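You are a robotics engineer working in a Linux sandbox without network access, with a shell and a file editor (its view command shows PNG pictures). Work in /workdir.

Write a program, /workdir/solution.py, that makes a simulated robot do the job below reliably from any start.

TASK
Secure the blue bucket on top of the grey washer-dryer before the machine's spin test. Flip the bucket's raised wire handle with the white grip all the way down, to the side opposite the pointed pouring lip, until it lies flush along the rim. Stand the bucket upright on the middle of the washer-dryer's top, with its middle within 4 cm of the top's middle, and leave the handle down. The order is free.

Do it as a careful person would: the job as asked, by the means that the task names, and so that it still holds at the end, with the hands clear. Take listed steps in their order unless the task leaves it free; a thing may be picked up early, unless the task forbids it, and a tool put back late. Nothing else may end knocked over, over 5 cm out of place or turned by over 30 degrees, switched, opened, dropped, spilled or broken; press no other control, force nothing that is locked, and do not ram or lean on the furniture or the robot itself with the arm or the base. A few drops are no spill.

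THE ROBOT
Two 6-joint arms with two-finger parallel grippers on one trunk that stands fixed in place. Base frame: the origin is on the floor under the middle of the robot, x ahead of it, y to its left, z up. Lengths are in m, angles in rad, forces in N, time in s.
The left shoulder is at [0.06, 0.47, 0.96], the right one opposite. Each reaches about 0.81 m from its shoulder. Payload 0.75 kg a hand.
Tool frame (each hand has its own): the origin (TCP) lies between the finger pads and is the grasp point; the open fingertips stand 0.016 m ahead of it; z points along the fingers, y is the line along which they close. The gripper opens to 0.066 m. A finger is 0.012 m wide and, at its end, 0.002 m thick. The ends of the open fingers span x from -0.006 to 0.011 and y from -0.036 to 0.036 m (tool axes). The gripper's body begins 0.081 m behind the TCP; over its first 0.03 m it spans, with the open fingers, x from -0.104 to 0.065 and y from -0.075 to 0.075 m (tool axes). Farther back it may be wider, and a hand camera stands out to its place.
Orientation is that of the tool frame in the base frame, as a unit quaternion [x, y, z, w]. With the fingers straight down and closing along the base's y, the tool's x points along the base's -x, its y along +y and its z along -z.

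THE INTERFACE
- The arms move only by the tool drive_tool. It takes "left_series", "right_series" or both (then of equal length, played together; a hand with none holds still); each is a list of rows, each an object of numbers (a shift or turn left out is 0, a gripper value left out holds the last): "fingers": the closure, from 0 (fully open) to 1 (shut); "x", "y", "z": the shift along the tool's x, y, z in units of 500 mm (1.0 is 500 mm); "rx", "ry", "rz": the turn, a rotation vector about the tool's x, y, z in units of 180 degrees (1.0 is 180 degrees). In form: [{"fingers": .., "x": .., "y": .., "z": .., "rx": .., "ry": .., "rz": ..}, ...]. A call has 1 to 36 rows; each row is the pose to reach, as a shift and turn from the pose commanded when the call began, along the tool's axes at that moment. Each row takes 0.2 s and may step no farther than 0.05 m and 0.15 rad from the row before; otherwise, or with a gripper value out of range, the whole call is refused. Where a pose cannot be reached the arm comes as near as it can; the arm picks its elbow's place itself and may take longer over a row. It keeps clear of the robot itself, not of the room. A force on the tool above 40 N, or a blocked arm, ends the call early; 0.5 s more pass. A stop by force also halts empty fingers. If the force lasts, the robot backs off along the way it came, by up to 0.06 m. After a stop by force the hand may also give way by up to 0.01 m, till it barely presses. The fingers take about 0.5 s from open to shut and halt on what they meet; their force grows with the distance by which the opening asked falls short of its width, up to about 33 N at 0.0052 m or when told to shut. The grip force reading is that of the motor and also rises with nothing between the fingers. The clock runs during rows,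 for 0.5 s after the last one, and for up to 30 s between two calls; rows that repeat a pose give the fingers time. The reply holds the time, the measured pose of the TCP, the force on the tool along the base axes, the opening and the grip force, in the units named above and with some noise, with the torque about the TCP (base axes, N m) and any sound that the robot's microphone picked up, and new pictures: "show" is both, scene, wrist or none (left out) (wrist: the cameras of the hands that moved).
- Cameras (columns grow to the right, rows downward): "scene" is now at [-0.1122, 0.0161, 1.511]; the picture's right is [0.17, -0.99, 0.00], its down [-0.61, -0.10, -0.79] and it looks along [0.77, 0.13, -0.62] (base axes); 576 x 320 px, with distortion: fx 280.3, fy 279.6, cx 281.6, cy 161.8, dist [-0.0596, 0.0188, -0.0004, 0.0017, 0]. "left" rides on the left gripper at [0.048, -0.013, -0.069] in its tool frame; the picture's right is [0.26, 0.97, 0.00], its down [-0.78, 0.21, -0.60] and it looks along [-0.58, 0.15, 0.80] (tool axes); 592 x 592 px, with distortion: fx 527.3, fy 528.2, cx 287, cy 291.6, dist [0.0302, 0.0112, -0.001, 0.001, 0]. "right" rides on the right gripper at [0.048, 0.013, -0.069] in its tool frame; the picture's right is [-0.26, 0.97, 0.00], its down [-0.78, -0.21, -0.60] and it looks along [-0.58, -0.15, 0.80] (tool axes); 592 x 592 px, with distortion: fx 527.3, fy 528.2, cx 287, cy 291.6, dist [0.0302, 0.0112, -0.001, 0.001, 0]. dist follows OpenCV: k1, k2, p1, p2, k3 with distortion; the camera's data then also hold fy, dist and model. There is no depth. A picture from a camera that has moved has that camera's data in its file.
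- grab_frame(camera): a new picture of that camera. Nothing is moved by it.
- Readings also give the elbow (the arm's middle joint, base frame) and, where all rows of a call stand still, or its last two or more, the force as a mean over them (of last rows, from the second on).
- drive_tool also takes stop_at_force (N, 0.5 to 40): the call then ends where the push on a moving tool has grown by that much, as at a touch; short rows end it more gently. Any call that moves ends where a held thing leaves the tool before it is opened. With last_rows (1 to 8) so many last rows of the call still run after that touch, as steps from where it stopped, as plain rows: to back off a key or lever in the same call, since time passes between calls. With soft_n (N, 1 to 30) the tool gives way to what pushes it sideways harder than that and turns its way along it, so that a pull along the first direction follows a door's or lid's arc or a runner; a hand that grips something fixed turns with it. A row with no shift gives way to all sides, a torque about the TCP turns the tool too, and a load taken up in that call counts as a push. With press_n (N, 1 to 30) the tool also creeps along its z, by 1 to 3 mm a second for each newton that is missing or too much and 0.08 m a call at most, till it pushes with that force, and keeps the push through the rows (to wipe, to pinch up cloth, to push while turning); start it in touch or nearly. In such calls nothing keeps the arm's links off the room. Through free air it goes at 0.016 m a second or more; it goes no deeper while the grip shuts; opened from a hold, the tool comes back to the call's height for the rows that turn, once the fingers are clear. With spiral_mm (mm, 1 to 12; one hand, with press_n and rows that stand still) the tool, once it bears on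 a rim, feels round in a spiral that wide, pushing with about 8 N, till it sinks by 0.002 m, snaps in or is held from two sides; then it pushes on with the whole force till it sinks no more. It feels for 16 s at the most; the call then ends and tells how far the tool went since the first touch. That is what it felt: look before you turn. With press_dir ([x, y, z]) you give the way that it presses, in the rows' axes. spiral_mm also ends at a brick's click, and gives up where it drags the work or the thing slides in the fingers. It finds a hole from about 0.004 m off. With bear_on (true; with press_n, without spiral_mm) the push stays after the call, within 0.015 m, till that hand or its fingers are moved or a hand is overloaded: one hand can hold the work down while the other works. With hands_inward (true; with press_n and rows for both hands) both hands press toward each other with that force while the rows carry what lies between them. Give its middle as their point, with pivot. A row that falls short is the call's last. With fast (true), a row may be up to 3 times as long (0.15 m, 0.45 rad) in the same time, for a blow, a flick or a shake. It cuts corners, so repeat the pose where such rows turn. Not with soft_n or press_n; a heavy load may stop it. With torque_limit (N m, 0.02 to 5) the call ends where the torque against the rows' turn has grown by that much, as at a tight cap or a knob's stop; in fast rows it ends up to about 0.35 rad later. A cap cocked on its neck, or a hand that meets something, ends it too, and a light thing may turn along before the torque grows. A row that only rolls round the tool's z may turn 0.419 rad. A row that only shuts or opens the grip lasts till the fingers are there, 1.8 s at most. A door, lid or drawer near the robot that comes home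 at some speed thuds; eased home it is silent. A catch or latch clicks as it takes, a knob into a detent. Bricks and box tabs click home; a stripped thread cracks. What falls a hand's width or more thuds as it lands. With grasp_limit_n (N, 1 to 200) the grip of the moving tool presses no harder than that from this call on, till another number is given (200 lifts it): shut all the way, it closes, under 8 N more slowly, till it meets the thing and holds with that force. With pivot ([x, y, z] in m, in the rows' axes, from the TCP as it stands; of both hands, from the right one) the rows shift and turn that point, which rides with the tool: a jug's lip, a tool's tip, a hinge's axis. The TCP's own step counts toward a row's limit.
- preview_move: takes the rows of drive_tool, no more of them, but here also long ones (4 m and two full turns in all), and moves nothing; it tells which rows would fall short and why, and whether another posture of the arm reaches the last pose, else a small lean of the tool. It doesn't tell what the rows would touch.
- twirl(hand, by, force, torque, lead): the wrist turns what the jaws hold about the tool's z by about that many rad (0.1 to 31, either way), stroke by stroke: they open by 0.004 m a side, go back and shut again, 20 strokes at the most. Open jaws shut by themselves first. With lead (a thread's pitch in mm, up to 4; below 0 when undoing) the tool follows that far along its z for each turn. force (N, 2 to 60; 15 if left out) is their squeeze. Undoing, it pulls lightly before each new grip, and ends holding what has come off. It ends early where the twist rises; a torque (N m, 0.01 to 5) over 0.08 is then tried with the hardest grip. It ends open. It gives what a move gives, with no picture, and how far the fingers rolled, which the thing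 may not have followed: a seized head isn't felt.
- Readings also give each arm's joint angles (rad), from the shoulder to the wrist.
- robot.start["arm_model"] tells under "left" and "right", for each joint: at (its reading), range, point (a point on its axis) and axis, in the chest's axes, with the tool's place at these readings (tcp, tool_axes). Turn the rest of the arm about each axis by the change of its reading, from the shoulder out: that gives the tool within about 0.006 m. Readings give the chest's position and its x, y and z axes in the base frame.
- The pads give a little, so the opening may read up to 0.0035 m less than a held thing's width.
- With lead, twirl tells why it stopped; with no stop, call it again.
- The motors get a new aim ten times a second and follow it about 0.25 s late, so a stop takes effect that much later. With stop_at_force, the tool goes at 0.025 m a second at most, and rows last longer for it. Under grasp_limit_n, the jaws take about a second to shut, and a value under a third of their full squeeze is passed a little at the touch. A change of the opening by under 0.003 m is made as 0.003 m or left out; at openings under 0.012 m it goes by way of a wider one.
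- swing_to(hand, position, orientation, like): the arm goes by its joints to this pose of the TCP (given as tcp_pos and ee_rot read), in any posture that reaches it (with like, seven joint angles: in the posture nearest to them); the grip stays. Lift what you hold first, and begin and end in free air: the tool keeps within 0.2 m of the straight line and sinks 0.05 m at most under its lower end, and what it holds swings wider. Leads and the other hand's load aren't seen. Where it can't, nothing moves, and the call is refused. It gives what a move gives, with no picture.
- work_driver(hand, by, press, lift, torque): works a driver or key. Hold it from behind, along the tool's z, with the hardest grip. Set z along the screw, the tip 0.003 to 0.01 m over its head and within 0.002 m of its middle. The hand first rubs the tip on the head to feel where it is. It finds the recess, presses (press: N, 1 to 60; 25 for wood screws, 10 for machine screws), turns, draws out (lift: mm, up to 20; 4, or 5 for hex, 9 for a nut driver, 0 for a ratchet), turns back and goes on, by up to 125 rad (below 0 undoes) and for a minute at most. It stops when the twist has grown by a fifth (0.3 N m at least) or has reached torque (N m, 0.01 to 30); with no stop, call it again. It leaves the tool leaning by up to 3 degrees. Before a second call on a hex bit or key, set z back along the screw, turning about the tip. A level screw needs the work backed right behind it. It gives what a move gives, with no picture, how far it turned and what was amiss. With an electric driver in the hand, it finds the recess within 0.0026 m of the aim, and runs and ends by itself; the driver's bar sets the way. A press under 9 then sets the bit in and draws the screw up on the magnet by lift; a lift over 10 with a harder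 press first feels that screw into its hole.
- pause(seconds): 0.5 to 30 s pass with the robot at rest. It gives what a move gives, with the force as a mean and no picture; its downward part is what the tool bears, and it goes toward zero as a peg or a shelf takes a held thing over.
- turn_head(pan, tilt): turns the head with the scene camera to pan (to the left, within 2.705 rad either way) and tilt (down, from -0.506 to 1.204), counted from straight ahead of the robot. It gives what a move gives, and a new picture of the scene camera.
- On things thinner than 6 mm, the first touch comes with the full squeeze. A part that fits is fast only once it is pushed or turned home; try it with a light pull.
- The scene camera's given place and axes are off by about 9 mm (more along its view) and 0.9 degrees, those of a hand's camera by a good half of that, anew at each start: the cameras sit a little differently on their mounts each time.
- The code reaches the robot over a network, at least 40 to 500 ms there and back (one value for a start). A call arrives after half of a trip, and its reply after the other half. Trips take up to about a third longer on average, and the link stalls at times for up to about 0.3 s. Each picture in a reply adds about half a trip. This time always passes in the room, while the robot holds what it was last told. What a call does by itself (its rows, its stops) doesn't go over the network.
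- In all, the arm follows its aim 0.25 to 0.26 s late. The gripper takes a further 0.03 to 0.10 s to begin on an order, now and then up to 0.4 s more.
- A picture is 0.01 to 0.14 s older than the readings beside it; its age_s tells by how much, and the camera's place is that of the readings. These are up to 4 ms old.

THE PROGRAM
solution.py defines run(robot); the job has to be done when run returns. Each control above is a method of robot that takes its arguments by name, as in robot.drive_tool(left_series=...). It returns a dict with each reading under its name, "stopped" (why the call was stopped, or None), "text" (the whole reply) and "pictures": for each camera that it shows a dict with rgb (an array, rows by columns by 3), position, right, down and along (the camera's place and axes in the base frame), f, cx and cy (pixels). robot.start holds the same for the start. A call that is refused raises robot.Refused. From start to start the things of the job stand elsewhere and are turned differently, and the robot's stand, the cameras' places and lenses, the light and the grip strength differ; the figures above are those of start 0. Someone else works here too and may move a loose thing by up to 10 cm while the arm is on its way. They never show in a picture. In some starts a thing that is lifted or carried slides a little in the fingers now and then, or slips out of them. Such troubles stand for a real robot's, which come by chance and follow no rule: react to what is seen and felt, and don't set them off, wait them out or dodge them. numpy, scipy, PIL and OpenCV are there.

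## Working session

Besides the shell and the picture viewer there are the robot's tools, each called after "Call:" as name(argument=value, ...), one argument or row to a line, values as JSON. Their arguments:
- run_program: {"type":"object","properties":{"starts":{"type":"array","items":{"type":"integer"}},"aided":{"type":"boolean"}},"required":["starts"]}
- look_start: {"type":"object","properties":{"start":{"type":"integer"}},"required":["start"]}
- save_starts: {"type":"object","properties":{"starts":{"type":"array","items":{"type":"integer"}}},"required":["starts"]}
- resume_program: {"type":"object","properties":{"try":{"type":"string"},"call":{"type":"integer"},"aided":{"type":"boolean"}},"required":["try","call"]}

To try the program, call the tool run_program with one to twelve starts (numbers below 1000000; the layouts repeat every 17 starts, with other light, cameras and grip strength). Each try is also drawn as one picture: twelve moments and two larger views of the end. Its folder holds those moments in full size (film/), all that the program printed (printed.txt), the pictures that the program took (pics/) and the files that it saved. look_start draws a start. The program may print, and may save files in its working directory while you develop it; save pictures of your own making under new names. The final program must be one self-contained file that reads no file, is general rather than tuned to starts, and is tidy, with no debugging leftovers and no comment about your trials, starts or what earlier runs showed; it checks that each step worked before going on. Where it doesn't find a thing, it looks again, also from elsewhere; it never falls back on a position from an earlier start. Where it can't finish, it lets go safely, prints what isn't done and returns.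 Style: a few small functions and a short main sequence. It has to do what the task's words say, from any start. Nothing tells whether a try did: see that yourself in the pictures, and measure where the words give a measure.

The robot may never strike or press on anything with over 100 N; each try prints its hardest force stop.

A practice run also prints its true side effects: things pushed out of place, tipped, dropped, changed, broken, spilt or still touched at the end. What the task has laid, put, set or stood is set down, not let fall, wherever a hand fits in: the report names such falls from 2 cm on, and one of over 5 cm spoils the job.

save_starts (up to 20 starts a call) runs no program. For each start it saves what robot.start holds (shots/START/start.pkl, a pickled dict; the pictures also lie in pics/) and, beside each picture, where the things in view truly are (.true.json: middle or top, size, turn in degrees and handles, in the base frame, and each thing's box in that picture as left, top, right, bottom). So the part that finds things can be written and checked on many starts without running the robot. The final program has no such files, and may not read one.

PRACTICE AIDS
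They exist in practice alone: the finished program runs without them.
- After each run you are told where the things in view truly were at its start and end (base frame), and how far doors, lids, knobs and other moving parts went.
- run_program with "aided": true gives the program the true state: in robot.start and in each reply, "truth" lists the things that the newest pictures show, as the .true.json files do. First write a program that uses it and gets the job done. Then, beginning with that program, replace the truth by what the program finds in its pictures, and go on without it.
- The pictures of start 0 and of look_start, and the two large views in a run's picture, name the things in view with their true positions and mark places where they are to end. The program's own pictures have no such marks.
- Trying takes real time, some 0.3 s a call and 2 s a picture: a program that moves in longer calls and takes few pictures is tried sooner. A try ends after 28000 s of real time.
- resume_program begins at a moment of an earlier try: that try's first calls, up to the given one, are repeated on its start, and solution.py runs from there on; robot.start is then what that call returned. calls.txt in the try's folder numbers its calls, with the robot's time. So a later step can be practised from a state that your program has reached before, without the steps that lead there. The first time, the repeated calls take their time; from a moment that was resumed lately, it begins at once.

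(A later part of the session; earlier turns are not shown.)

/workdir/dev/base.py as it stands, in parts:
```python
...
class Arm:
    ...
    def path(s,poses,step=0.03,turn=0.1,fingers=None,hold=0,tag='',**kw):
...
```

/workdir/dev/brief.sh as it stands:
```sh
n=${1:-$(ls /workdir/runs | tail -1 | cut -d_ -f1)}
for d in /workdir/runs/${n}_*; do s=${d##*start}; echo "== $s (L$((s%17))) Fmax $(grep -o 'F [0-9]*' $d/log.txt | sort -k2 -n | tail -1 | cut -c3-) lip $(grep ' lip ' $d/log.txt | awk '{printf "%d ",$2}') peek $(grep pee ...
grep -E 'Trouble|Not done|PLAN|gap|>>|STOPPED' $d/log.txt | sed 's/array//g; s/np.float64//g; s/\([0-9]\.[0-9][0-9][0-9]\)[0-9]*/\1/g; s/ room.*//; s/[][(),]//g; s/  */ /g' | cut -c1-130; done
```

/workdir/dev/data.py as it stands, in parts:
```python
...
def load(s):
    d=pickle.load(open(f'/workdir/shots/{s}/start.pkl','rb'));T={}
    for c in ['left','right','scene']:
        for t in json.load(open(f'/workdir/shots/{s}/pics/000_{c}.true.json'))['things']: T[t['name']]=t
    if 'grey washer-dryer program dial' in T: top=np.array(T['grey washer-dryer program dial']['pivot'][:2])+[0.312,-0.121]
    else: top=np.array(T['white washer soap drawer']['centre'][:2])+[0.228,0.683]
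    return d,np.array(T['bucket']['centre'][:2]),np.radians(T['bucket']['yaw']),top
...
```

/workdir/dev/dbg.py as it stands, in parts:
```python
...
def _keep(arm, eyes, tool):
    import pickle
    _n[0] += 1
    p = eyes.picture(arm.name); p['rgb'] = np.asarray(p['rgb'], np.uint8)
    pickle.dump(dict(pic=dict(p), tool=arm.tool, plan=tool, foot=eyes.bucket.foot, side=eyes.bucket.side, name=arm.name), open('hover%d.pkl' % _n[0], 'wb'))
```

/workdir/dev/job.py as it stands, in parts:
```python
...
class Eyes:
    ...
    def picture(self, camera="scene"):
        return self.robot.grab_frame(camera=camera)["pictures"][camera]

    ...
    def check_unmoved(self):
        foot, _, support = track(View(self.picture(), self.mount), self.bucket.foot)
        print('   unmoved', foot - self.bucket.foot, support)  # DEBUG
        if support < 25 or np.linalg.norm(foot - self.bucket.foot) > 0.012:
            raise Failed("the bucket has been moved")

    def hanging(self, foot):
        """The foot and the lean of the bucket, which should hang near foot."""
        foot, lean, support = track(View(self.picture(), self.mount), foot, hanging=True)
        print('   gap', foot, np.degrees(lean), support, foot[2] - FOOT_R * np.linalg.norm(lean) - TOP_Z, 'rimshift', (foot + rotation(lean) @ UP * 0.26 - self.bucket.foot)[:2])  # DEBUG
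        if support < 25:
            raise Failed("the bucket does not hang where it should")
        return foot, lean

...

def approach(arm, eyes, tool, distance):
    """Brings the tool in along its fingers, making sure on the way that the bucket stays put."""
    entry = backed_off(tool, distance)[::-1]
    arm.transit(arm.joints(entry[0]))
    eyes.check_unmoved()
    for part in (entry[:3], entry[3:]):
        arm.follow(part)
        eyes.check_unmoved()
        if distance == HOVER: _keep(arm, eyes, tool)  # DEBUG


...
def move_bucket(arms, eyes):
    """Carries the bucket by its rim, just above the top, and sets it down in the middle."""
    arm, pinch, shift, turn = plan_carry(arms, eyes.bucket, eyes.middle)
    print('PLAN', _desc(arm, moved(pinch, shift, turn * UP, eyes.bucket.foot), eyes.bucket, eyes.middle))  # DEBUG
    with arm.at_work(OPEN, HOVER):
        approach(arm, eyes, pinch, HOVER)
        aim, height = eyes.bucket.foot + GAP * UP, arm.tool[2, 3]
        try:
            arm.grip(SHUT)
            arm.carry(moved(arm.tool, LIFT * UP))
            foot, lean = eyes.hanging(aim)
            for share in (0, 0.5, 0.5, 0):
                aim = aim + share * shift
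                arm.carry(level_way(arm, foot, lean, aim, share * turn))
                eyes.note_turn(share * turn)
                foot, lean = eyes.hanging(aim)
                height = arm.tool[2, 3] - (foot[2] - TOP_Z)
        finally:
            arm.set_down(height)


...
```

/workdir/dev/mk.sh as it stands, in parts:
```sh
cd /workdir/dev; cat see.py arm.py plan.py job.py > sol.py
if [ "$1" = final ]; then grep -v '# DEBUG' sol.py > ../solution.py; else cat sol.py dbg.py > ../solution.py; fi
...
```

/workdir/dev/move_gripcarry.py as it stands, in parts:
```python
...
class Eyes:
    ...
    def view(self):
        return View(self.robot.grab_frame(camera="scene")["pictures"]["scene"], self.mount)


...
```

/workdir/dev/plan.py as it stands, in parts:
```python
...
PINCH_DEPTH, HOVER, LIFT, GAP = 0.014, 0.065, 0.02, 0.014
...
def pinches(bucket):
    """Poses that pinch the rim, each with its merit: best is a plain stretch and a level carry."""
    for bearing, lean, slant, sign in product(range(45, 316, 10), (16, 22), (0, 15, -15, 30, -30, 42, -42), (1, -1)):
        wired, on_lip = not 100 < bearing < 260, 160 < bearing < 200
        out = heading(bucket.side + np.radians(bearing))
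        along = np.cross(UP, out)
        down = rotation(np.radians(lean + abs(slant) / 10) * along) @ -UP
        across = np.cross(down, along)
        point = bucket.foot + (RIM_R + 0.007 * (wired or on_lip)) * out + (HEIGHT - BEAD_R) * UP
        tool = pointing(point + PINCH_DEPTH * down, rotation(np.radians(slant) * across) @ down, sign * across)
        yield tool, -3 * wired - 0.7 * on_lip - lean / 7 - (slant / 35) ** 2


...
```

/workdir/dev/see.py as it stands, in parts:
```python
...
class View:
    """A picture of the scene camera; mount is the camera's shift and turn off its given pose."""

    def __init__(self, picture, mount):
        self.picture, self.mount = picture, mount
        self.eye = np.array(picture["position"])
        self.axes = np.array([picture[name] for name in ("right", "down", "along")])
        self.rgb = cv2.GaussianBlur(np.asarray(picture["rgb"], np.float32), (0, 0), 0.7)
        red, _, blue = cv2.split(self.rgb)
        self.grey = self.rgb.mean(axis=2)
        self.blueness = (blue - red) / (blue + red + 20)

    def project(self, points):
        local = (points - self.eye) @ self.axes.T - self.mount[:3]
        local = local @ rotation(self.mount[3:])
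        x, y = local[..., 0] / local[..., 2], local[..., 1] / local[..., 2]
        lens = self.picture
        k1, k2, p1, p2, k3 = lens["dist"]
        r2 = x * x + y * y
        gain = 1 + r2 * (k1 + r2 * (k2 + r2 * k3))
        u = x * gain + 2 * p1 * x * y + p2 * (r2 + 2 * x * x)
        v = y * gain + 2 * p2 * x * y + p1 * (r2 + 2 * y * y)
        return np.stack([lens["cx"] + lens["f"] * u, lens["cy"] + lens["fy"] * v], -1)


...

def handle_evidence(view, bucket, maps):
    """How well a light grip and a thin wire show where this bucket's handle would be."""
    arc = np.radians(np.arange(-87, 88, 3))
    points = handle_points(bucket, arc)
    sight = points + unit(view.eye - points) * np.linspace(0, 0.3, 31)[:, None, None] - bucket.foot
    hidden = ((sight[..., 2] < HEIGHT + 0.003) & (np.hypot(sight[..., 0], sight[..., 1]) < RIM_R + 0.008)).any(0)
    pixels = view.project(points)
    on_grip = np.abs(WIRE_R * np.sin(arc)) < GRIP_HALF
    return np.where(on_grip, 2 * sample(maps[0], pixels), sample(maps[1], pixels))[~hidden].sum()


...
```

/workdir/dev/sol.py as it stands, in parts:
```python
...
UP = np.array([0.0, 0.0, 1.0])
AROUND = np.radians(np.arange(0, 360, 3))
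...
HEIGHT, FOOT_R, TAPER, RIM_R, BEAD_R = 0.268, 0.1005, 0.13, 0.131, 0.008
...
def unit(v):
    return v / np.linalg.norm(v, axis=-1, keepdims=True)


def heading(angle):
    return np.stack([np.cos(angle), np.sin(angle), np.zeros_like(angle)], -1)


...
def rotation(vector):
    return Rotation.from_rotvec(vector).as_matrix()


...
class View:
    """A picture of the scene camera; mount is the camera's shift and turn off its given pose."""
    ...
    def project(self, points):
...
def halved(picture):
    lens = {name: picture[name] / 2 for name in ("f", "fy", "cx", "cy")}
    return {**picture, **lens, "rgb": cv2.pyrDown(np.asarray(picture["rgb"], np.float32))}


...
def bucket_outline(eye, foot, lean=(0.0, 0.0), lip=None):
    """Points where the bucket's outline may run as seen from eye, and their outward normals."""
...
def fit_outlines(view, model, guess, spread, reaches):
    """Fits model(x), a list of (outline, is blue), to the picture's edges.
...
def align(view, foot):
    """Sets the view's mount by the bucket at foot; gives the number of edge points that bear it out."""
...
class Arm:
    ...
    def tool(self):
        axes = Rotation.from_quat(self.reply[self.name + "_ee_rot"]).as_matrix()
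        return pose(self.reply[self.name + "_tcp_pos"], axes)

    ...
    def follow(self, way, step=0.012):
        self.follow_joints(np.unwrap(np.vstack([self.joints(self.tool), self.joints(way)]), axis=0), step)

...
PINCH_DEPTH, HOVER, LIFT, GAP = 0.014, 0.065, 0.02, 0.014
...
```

```bash
cd /workdir && cat > dev/thover.py <<'EOF'
import sys,pickle,glob,cv2,numpy as np
sys.path.insert(0,'/workdir/dev')
from sol import *
ims=[]
for f in sys.argv[1:]:
    d=pickle.load(open(f,'rb'));v=View(d['pic'],np.zeros(6))
    im=np.ascontiguousarray(d['pic']['rgb'][...,::-1]);im=(255*(im/255.)**0.75).astype(np.uint8)
    rim=d['foot']+heading(AROUND)*RIM_R+(HEIGHT-BEAD_R)*UP
    for P,c in ((rim,(0,255,255)),(bucket_outline(v.eye,d['foot'])[0],(0,0,255)),(d['plan'][None,:3,3],(0,255,0)),(d['tool'][None,:3,3],(255,0,255))):
        ok=((P-v.eye)@v.axes[2]>0.02)
        for p in v.project(P[ok]):
            if np.abs(p).max()<3000: cv2.circle(im,tuple(int(x) for x in p),3,c,-1)
    cv2.putText(im,f.split('/')[-2],(3,20),0,0.7,(0,0,255),2)
    ims.append(cv2.resize(im,(440,440),interpolation=cv2.INTER_AREA))
while len(ims)%4: ims.append(ims[0]*0)
cv2.imwrite('/workdir/dev/m0.png',np.vstack([np.hstack(ims[i:i+4]) for i in range(0,len(ims),4)]))
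EOF
python dev/thover.py runs/016_*/hover1.pkl
```

```text
(no output)
```

View /workdir/dev/m0.png

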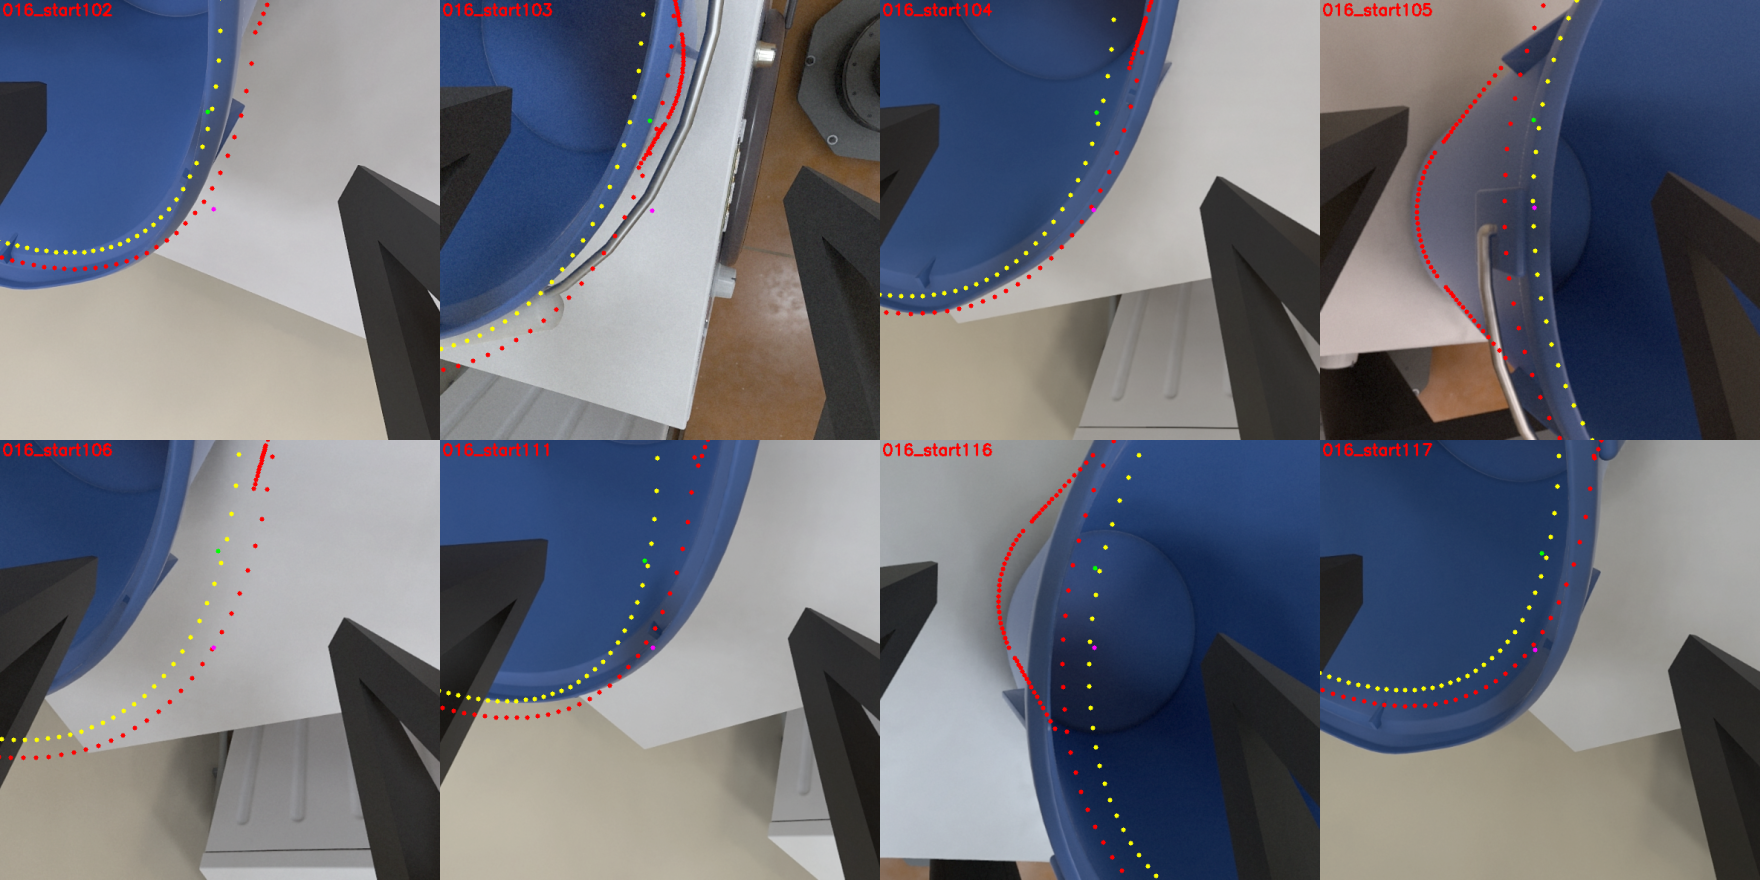

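```bash
cd /workdir && cat > dev/thover.py <<'EOF'
import sys,pickle,glob,cv2,numpy as np,re,os
sys.path.insert(0,'/workdir/dev')
from sol import *
np.set_printoptions(precision=3,suppress=True)
ims=[]
for f in sys.argv[1:]:
    d=pickle.load(open(f,'rb'));v=View(halved(halved(d['pic'])),np.zeros(6))
    sup=align(v,d['foot'])
    P=d['plan'][:3,3]-PINCH_DEPTH*d['plan'][:3,2]
    app=v.eye+(((P-v.eye)@v.axes.T-v.mount[:3])@rotation(v.mount[3:]))@v.axes
    out=unit((P-d['foot'])*[1,1,0]);y=d['plan'][:3,1];y=y*np.sign(y@out)
    m=re.search(r'rimshift \[(.*?)\]',open(os.path.dirname(f)+'/log.txt').read())
    rs=np.array(m.group(1).split(),float)
    print(f.split('/')[-2],'sup %.0f'%sup,'corr mm %.1f'%((app-P)@y*1e3),'want %.1f'%(-rs@out[:2]*1e3),'full',(app-P)*1e3,v.mount)
    im=np.ascontiguousarray(d['pic']['rgb'][...,::-1]);im=(255*(im/255.)**0.75).astype(np.uint8)
    rim=d['foot']+heading(AROUND)*RIM_R+(HEIGHT-BEAD_R)*UP
    for P,c in ((rim,(0,255,255)),(bucket_outline(v.eye,d['foot'])[0],(0,0,255)),(d['plan'][None,:3,3],(0,255,0))):
        ok=((P-v.eye)@v.axes[2]>0.02)
        for p in 4*v.project(P[ok]):
            if np.abs(p).max()<3000: cv2.circle(im,tuple(int(x) for x in p),3,c,-1)
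    cv2.putText(im,f.split('/')[-2],(3,20),0,0.7,(0,0,255),2)
    ims.append(cv2.resize(im,(400,400),interpolation=cv2.INTER_AREA))
while len(ims)%4: ims.append(ims[0]*0)
cv2.imwrite('/workdir/dev/m0.png',np.vstack([np.hstack(ims[i:i+4]) for i in range(0,len(ims),4)]))
EOF
python dev/thover.py runs/016_*/hover1.pkl
```

```text
016_start102 sup 26 corr mm -3.7 want 5.6 full [-3.333 -3.215  1.315] [-0.01   0.002  0.003 -0.002  0.086  0.142]
016_start103 sup 29 corr mm -1.4 want -0.4 full [ -1.681 -11.591   4.083] [-0.002  0.002  0.006 -0.073  0.009 -0.014]
016_start104 sup 45 corr mm 3.6 want 6.9 full [ 2.172  6.929 -1.994] [-0.002  0.015  0.     0.165  0.052 -0.202]
016_start105 sup 8 corr mm -6.1 want -0.5 full [-0.993 -4.868  4.038] [ 0.019  0.003  0.003  0.036 -0.24   0.066]
016_start106 sup 28 corr mm -21.9 want -24.1 full [  7.355 -26.534  -2.373] [-0.     0.012  0.    -0.087  0.128  0.089]
016_start111 sup 30 corr mm 12.6 want 7.6 full [-11.877   3.113 -14.996] [-0.017  0.014 -0.002  0.021  0.003  0.037]
016_start116 sup 16 corr mm 7.9 want 10.5 full [-4.617 11.388  9.706] [ 0.02  -0.005  0.015 -0.002 -0.111 -0.092]
016_start117 sup 29 corr mm 2.8 want 2.3 full [-4.331  7.589 18.504] [-0.003 -0.019  0.012 -0.018  0.01   0.075]
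```

View /workdir/dev/m0.png

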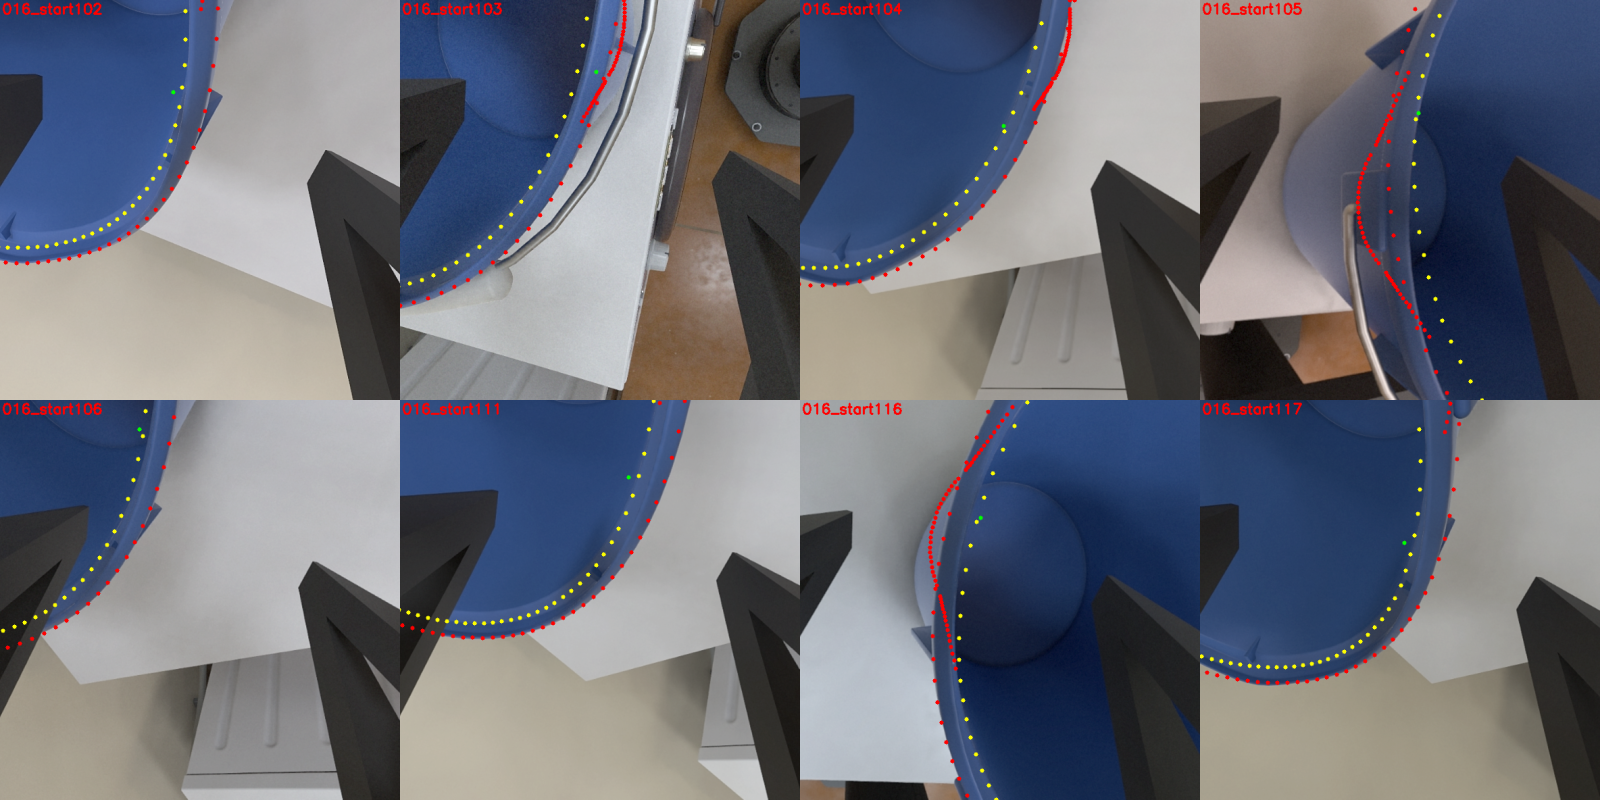

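```bash
cd /workdir && cat > dev/thover2.py <<'EOF'
import sys,pickle,glob,cv2,numpy as np,re,os
sys.path.insert(0,'/workdir/dev')
from sol import *
np.set_printoptions(precision=0,suppress=True,linewidth=200)
def rim_fit(view,foot,spread,reaches,full=False):
    def model(x):
        p,n=bucket_outline(view.eye,foot+x)
        return [((p[near],n[near]),True)]
    p,_=bucket_outline(view.eye,foot)
    near=(unit(p-view.eye)@view.axes[2]>0.8)
    if not full: near[len(AROUND):]=False
    return fit_outlines(view,model,np.zeros(3),spread,reaches)
for name,kw in (('rim',dict(spread=[0.015,0.015,0.003],reaches=(48,24,12,6,4,3))),('rimz',dict(spread=[0.015,0.015,0.015],reaches=(48,24,12,6,4,3))),('align',None)):
  print(name)
  for f in sys.argv[1:]:
    d=pickle.load(open(f,'rb'));pic=halved(halved(d['pic']))
    P=d['plan'][:3,3]-PINCH_DEPTH*d['plan'][:3,2]
    out=unit((P-d['foot'])*[1,1,0]);y=d['plan'][:3,1];y=y*np.sign(y@out)
    m=re.search(r'rimshift \[(.*?)\]',open(os.path.dirname(f)+'/log.txt').read())
    rs=np.array(m.group(1).split(),float)
    C=[];S=[]
    for e in (-0.03,-0.02,-0.01,0,0.01,0.02,0.03):
        v=View(pic,np.zeros(6))
        if kw: x,(s,)=rim_fit(v,d['foot']+e*out,**kw)
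        else:
            s=align(v,d['foot']+e*out);Q=P+e*out
            x=v.eye+(((Q-v.eye)@v.axes.T-v.mount[:3])@rotation(v.mount[3:]))@v.axes-Q
        C.append((x+e*out)@y*1e3);S.append(s)
    print(f.split('/')[-2],'want %5.1f'%(-rs@out[:2]*1e3),np.array(C),np.array(S))
EOF
python dev/thover2.py runs/016_*/hover1.pkl
```

```text
rim
016_start102 want   5.6 [-4. -4. -4. -4. -4. -4. -4.] [12. 12. 13. 13. 13. 13. 13.]
016_start103 want  -0.4 [-1. -1. -1. -1. -1. -1. -1.] [15. 17. 17. 16. 18. 17. 17.]
016_start104 want   6.9 [3. 3. 3. 3. 3. 3. 3.] [11. 10. 11. 11. 11. 11. 11.]
016_start105 want  -0.5 [-5. -7. -5. -5. -5. -7. -7.] [4. 6. 4. 4. 4. 6. 5.]
016_start106 want -24.1 [-22. -22. -22. -22. -22. -22. -22.] [13. 13. 11. 11. 11. 10. 13.]
016_start111 want   7.6 [ 9.  9.  9. 10. 10. 10. 10.] [21. 21. 21. 22. 22. 22. 22.]
016_start116 want  10.5 [8. 8. 8. 8. 8. 8. 8.] [13. 13. 13. 13. 13. 13. 12.]
016_start117 want   2.3 [6. 6. 6. 6. 5. 6. 6.] [12. 12. 11. 10. 11. 10. 12.]
rimz
016_start102 want   5.6 [-7. -7. -7. -7. -7. -7. -7.] [ 9. 11. 14. 14. 14. 14. 10.]
016_start103 want  -0.4 [-1. -1. -1. -1. -1. -0. -0.] [16. 17. 17. 17. 18. 17. 16.]
016_start104 want   6.9 [2. 2. 2. 2. 2. 2. 2.] [15. 13. 15. 15. 15. 15. 15.]
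016_start105 want  -0.5 [-8. -8. -4. -5. -4. -4. -4.] [9. 8. 6. 4. 5. 4. 3.]
016_start106 want -24.1 [-22. -22. -22. -22. -22. -22. -22.] [14. 14. 15. 15. 15. 15. 15.]
016_start111 want   7.6 [10. 10. 10. 11. 11. 11. 11.] [24. 24. 24. 23. 23. 23. 23.]
016_start116 want  10.5 [8. 7. 8. 7. 7. 8. 8.] [12.  6.  7.  8. 10. 11. 12.]
016_start117 want   2.3 [0. 0. 0. 0. 0. 0. 0.] [18. 18. 18. 18. 18. 18. 18.]
align
016_start102 want   5.6 [-5. -4. -3. -4. -3. -7. -5.] [20. 25. 27. 26. 30. 43. 62.]
016_start103 want  -0.4 [-2. -1. -1. -1. -1. -1. -0.] [12. 22. 28. 29. 35. 56. 55.]
016_start104 want   6.9 [1. 3. 4. 4. 3. 3. 5.] [22. 35. 36. 45. 51. 52. 18.]
016_start105 want  -0.5 [-34.  -7. -13.  -6.  -0.  -7.  -7.] [ 2.  6.  6.  8.  4. 14. 16.]
016_start106 want -24.1 [-18. -22. -22. -22. -22. -21. -20.] [14. 17. 21. 28. 52. 60. 64.]
016_start111 want   7.6 [14. 14. 15. 13. 14. 15. 11.] [22. 29. 30. 30. 33. 67. 25.]
016_start116 want  10.5 [ 7.  3.  3.  8. 13. 12.  8.] [11.  9.  6. 16. 14. 20. 25.]
016_start117 want   2.3 [7. 4. 3. 3. 4. 3. 1.] [25. 27. 26. 29. 29. 47. 27.]
```

```bash
cd /workdir/dev && python - <<'EOF'
def sub(path, old, new):
    s = open(path).read()
    assert s.count(old) == 1, (path, old, s.count(old))
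    open(path, 'w').write(s.replace(old, new))

sub('see.py', '''def handle_evidence(''', '''def find_rim(view, foot):
    """How far the stretch of rim in a close view lies from where it should, and the points that tell so."""
    def model(x):
        return [([part[in_view] for part in bucket_outline(view.eye, foot + x)], True)]

    rim = bucket_outline(view.eye, foot)[0][:len(AROUND)]
    in_view = np.flatnonzero(unit(rim - view.eye) @ view.axes[2] > 0.8)
    shift, (support,) = fit_outlines(view, model, np.zeros(3), [0.015, 0.015, 0.003], (48, 24, 12, 6, 4, 3))
    return shift, support


def handle_evidence(''')
sub('see.py', 'A picture of the scene camera; mount is', "A camera's picture; mount is")
sub('job.py', '''    def hanging(self''', '''    def rim_offset(self, arm):
        """The shift across the open fingers that puts them astride the rim, by the hand's camera."""
        shift, support = find_rim(View(halved(halved(self.picture(arm.name))), np.zeros(6)), self.bucket.foot)
        across = arm.tool[:3, 1]
        print('   rim', (shift @ across * 1e3).round(1), support)  # DEBUG
        return across * np.clip(shift @ across, -0.04, 0.04) * (support > 6)

    def hanging(self''')
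sub('job.py', 'def approach(arm, eyes, tool, distance):', 'def approach(arm, eyes, tool, distance, astride_rim=False):')
sub('job.py', '''    for part in (entry[:3], entry[3:]):
        arm.follow(part)
        eyes.check_unmoved()
        if distance == HOVER: _keep(arm, eyes, tool)  # DEBUG
''', '''    arm.follow(entry[:3])
    eyes.check_unmoved()
    if astride_rim:
        entry[:, :3, 3] += eyes.rim_offset(arm)
    arm.follow(entry[2:])
    eyes.check_unmoved()
''')
sub('job.py', 'approach(arm, eyes, pinch, HOVER)', 'approach(arm, eyes, pinch, HOVER, astride_rim=True)')
sub('plan.py', '(RIM_R + 0.007 * (wired or on_lip))', '(RIM_R + (0.008 if wired or on_lip else 0.002))')
EOF
cat > brief.sh <<'EOF'
n=${1:-$(ls /workdir/runs | tail -1 | cut -d_ -f1)}
python - $n <<'PY'
import sys,glob,re,numpy as np
for d in sorted(glob.glob('/workdir/runs/%s_*'%sys.argv[1])):
    s=int(d.split('start')[-1]);L=open(d+'/log.txt').read().split('\n')
    num=lambda l:[float(x) for x in re.findall(r'-?\d+\.?\d*(?:e-?\d+)?',l)]
    F=max(num(l)[-1] for l in L if 'moved t' in l)
    print('== %d L%d F %d lip %s peek %s minsup %d'%(s,s%17,F,[int(num(l)[0]) for l in L if l.startswith('   lip')],[int(num(l)[0]) for l in L if l.startswith('   peek')],min([num(l)[-1] for l in L if 'unmoved' in l] or [-1])))
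    line=''
    for l in L:
        if l.startswith('   gap'):
            v=num(l)
            if 'shift' not in line: line+=' shift %d |'%(1e3*np.hypot(*v[-2:]))
            line+=' %dmm/%.0f°/%d'%(v[7]*1e3,np.hypot(v[3],v[4]),v[6])
        elif l.startswith('   rim'): line+=' rim %.0f/%.0f'%tuple(num(l))
        elif re.search('Trouble|Not done|PLAN|>>|STOPPED',l):
            if line: print('   ',line);line=''
            print('  ',re.sub(' +',' ',l.split(' room')[0])[:170])
    if line: print('   ',line)
PY
EOF
sh mk.sh
```

```text
(no output)
```

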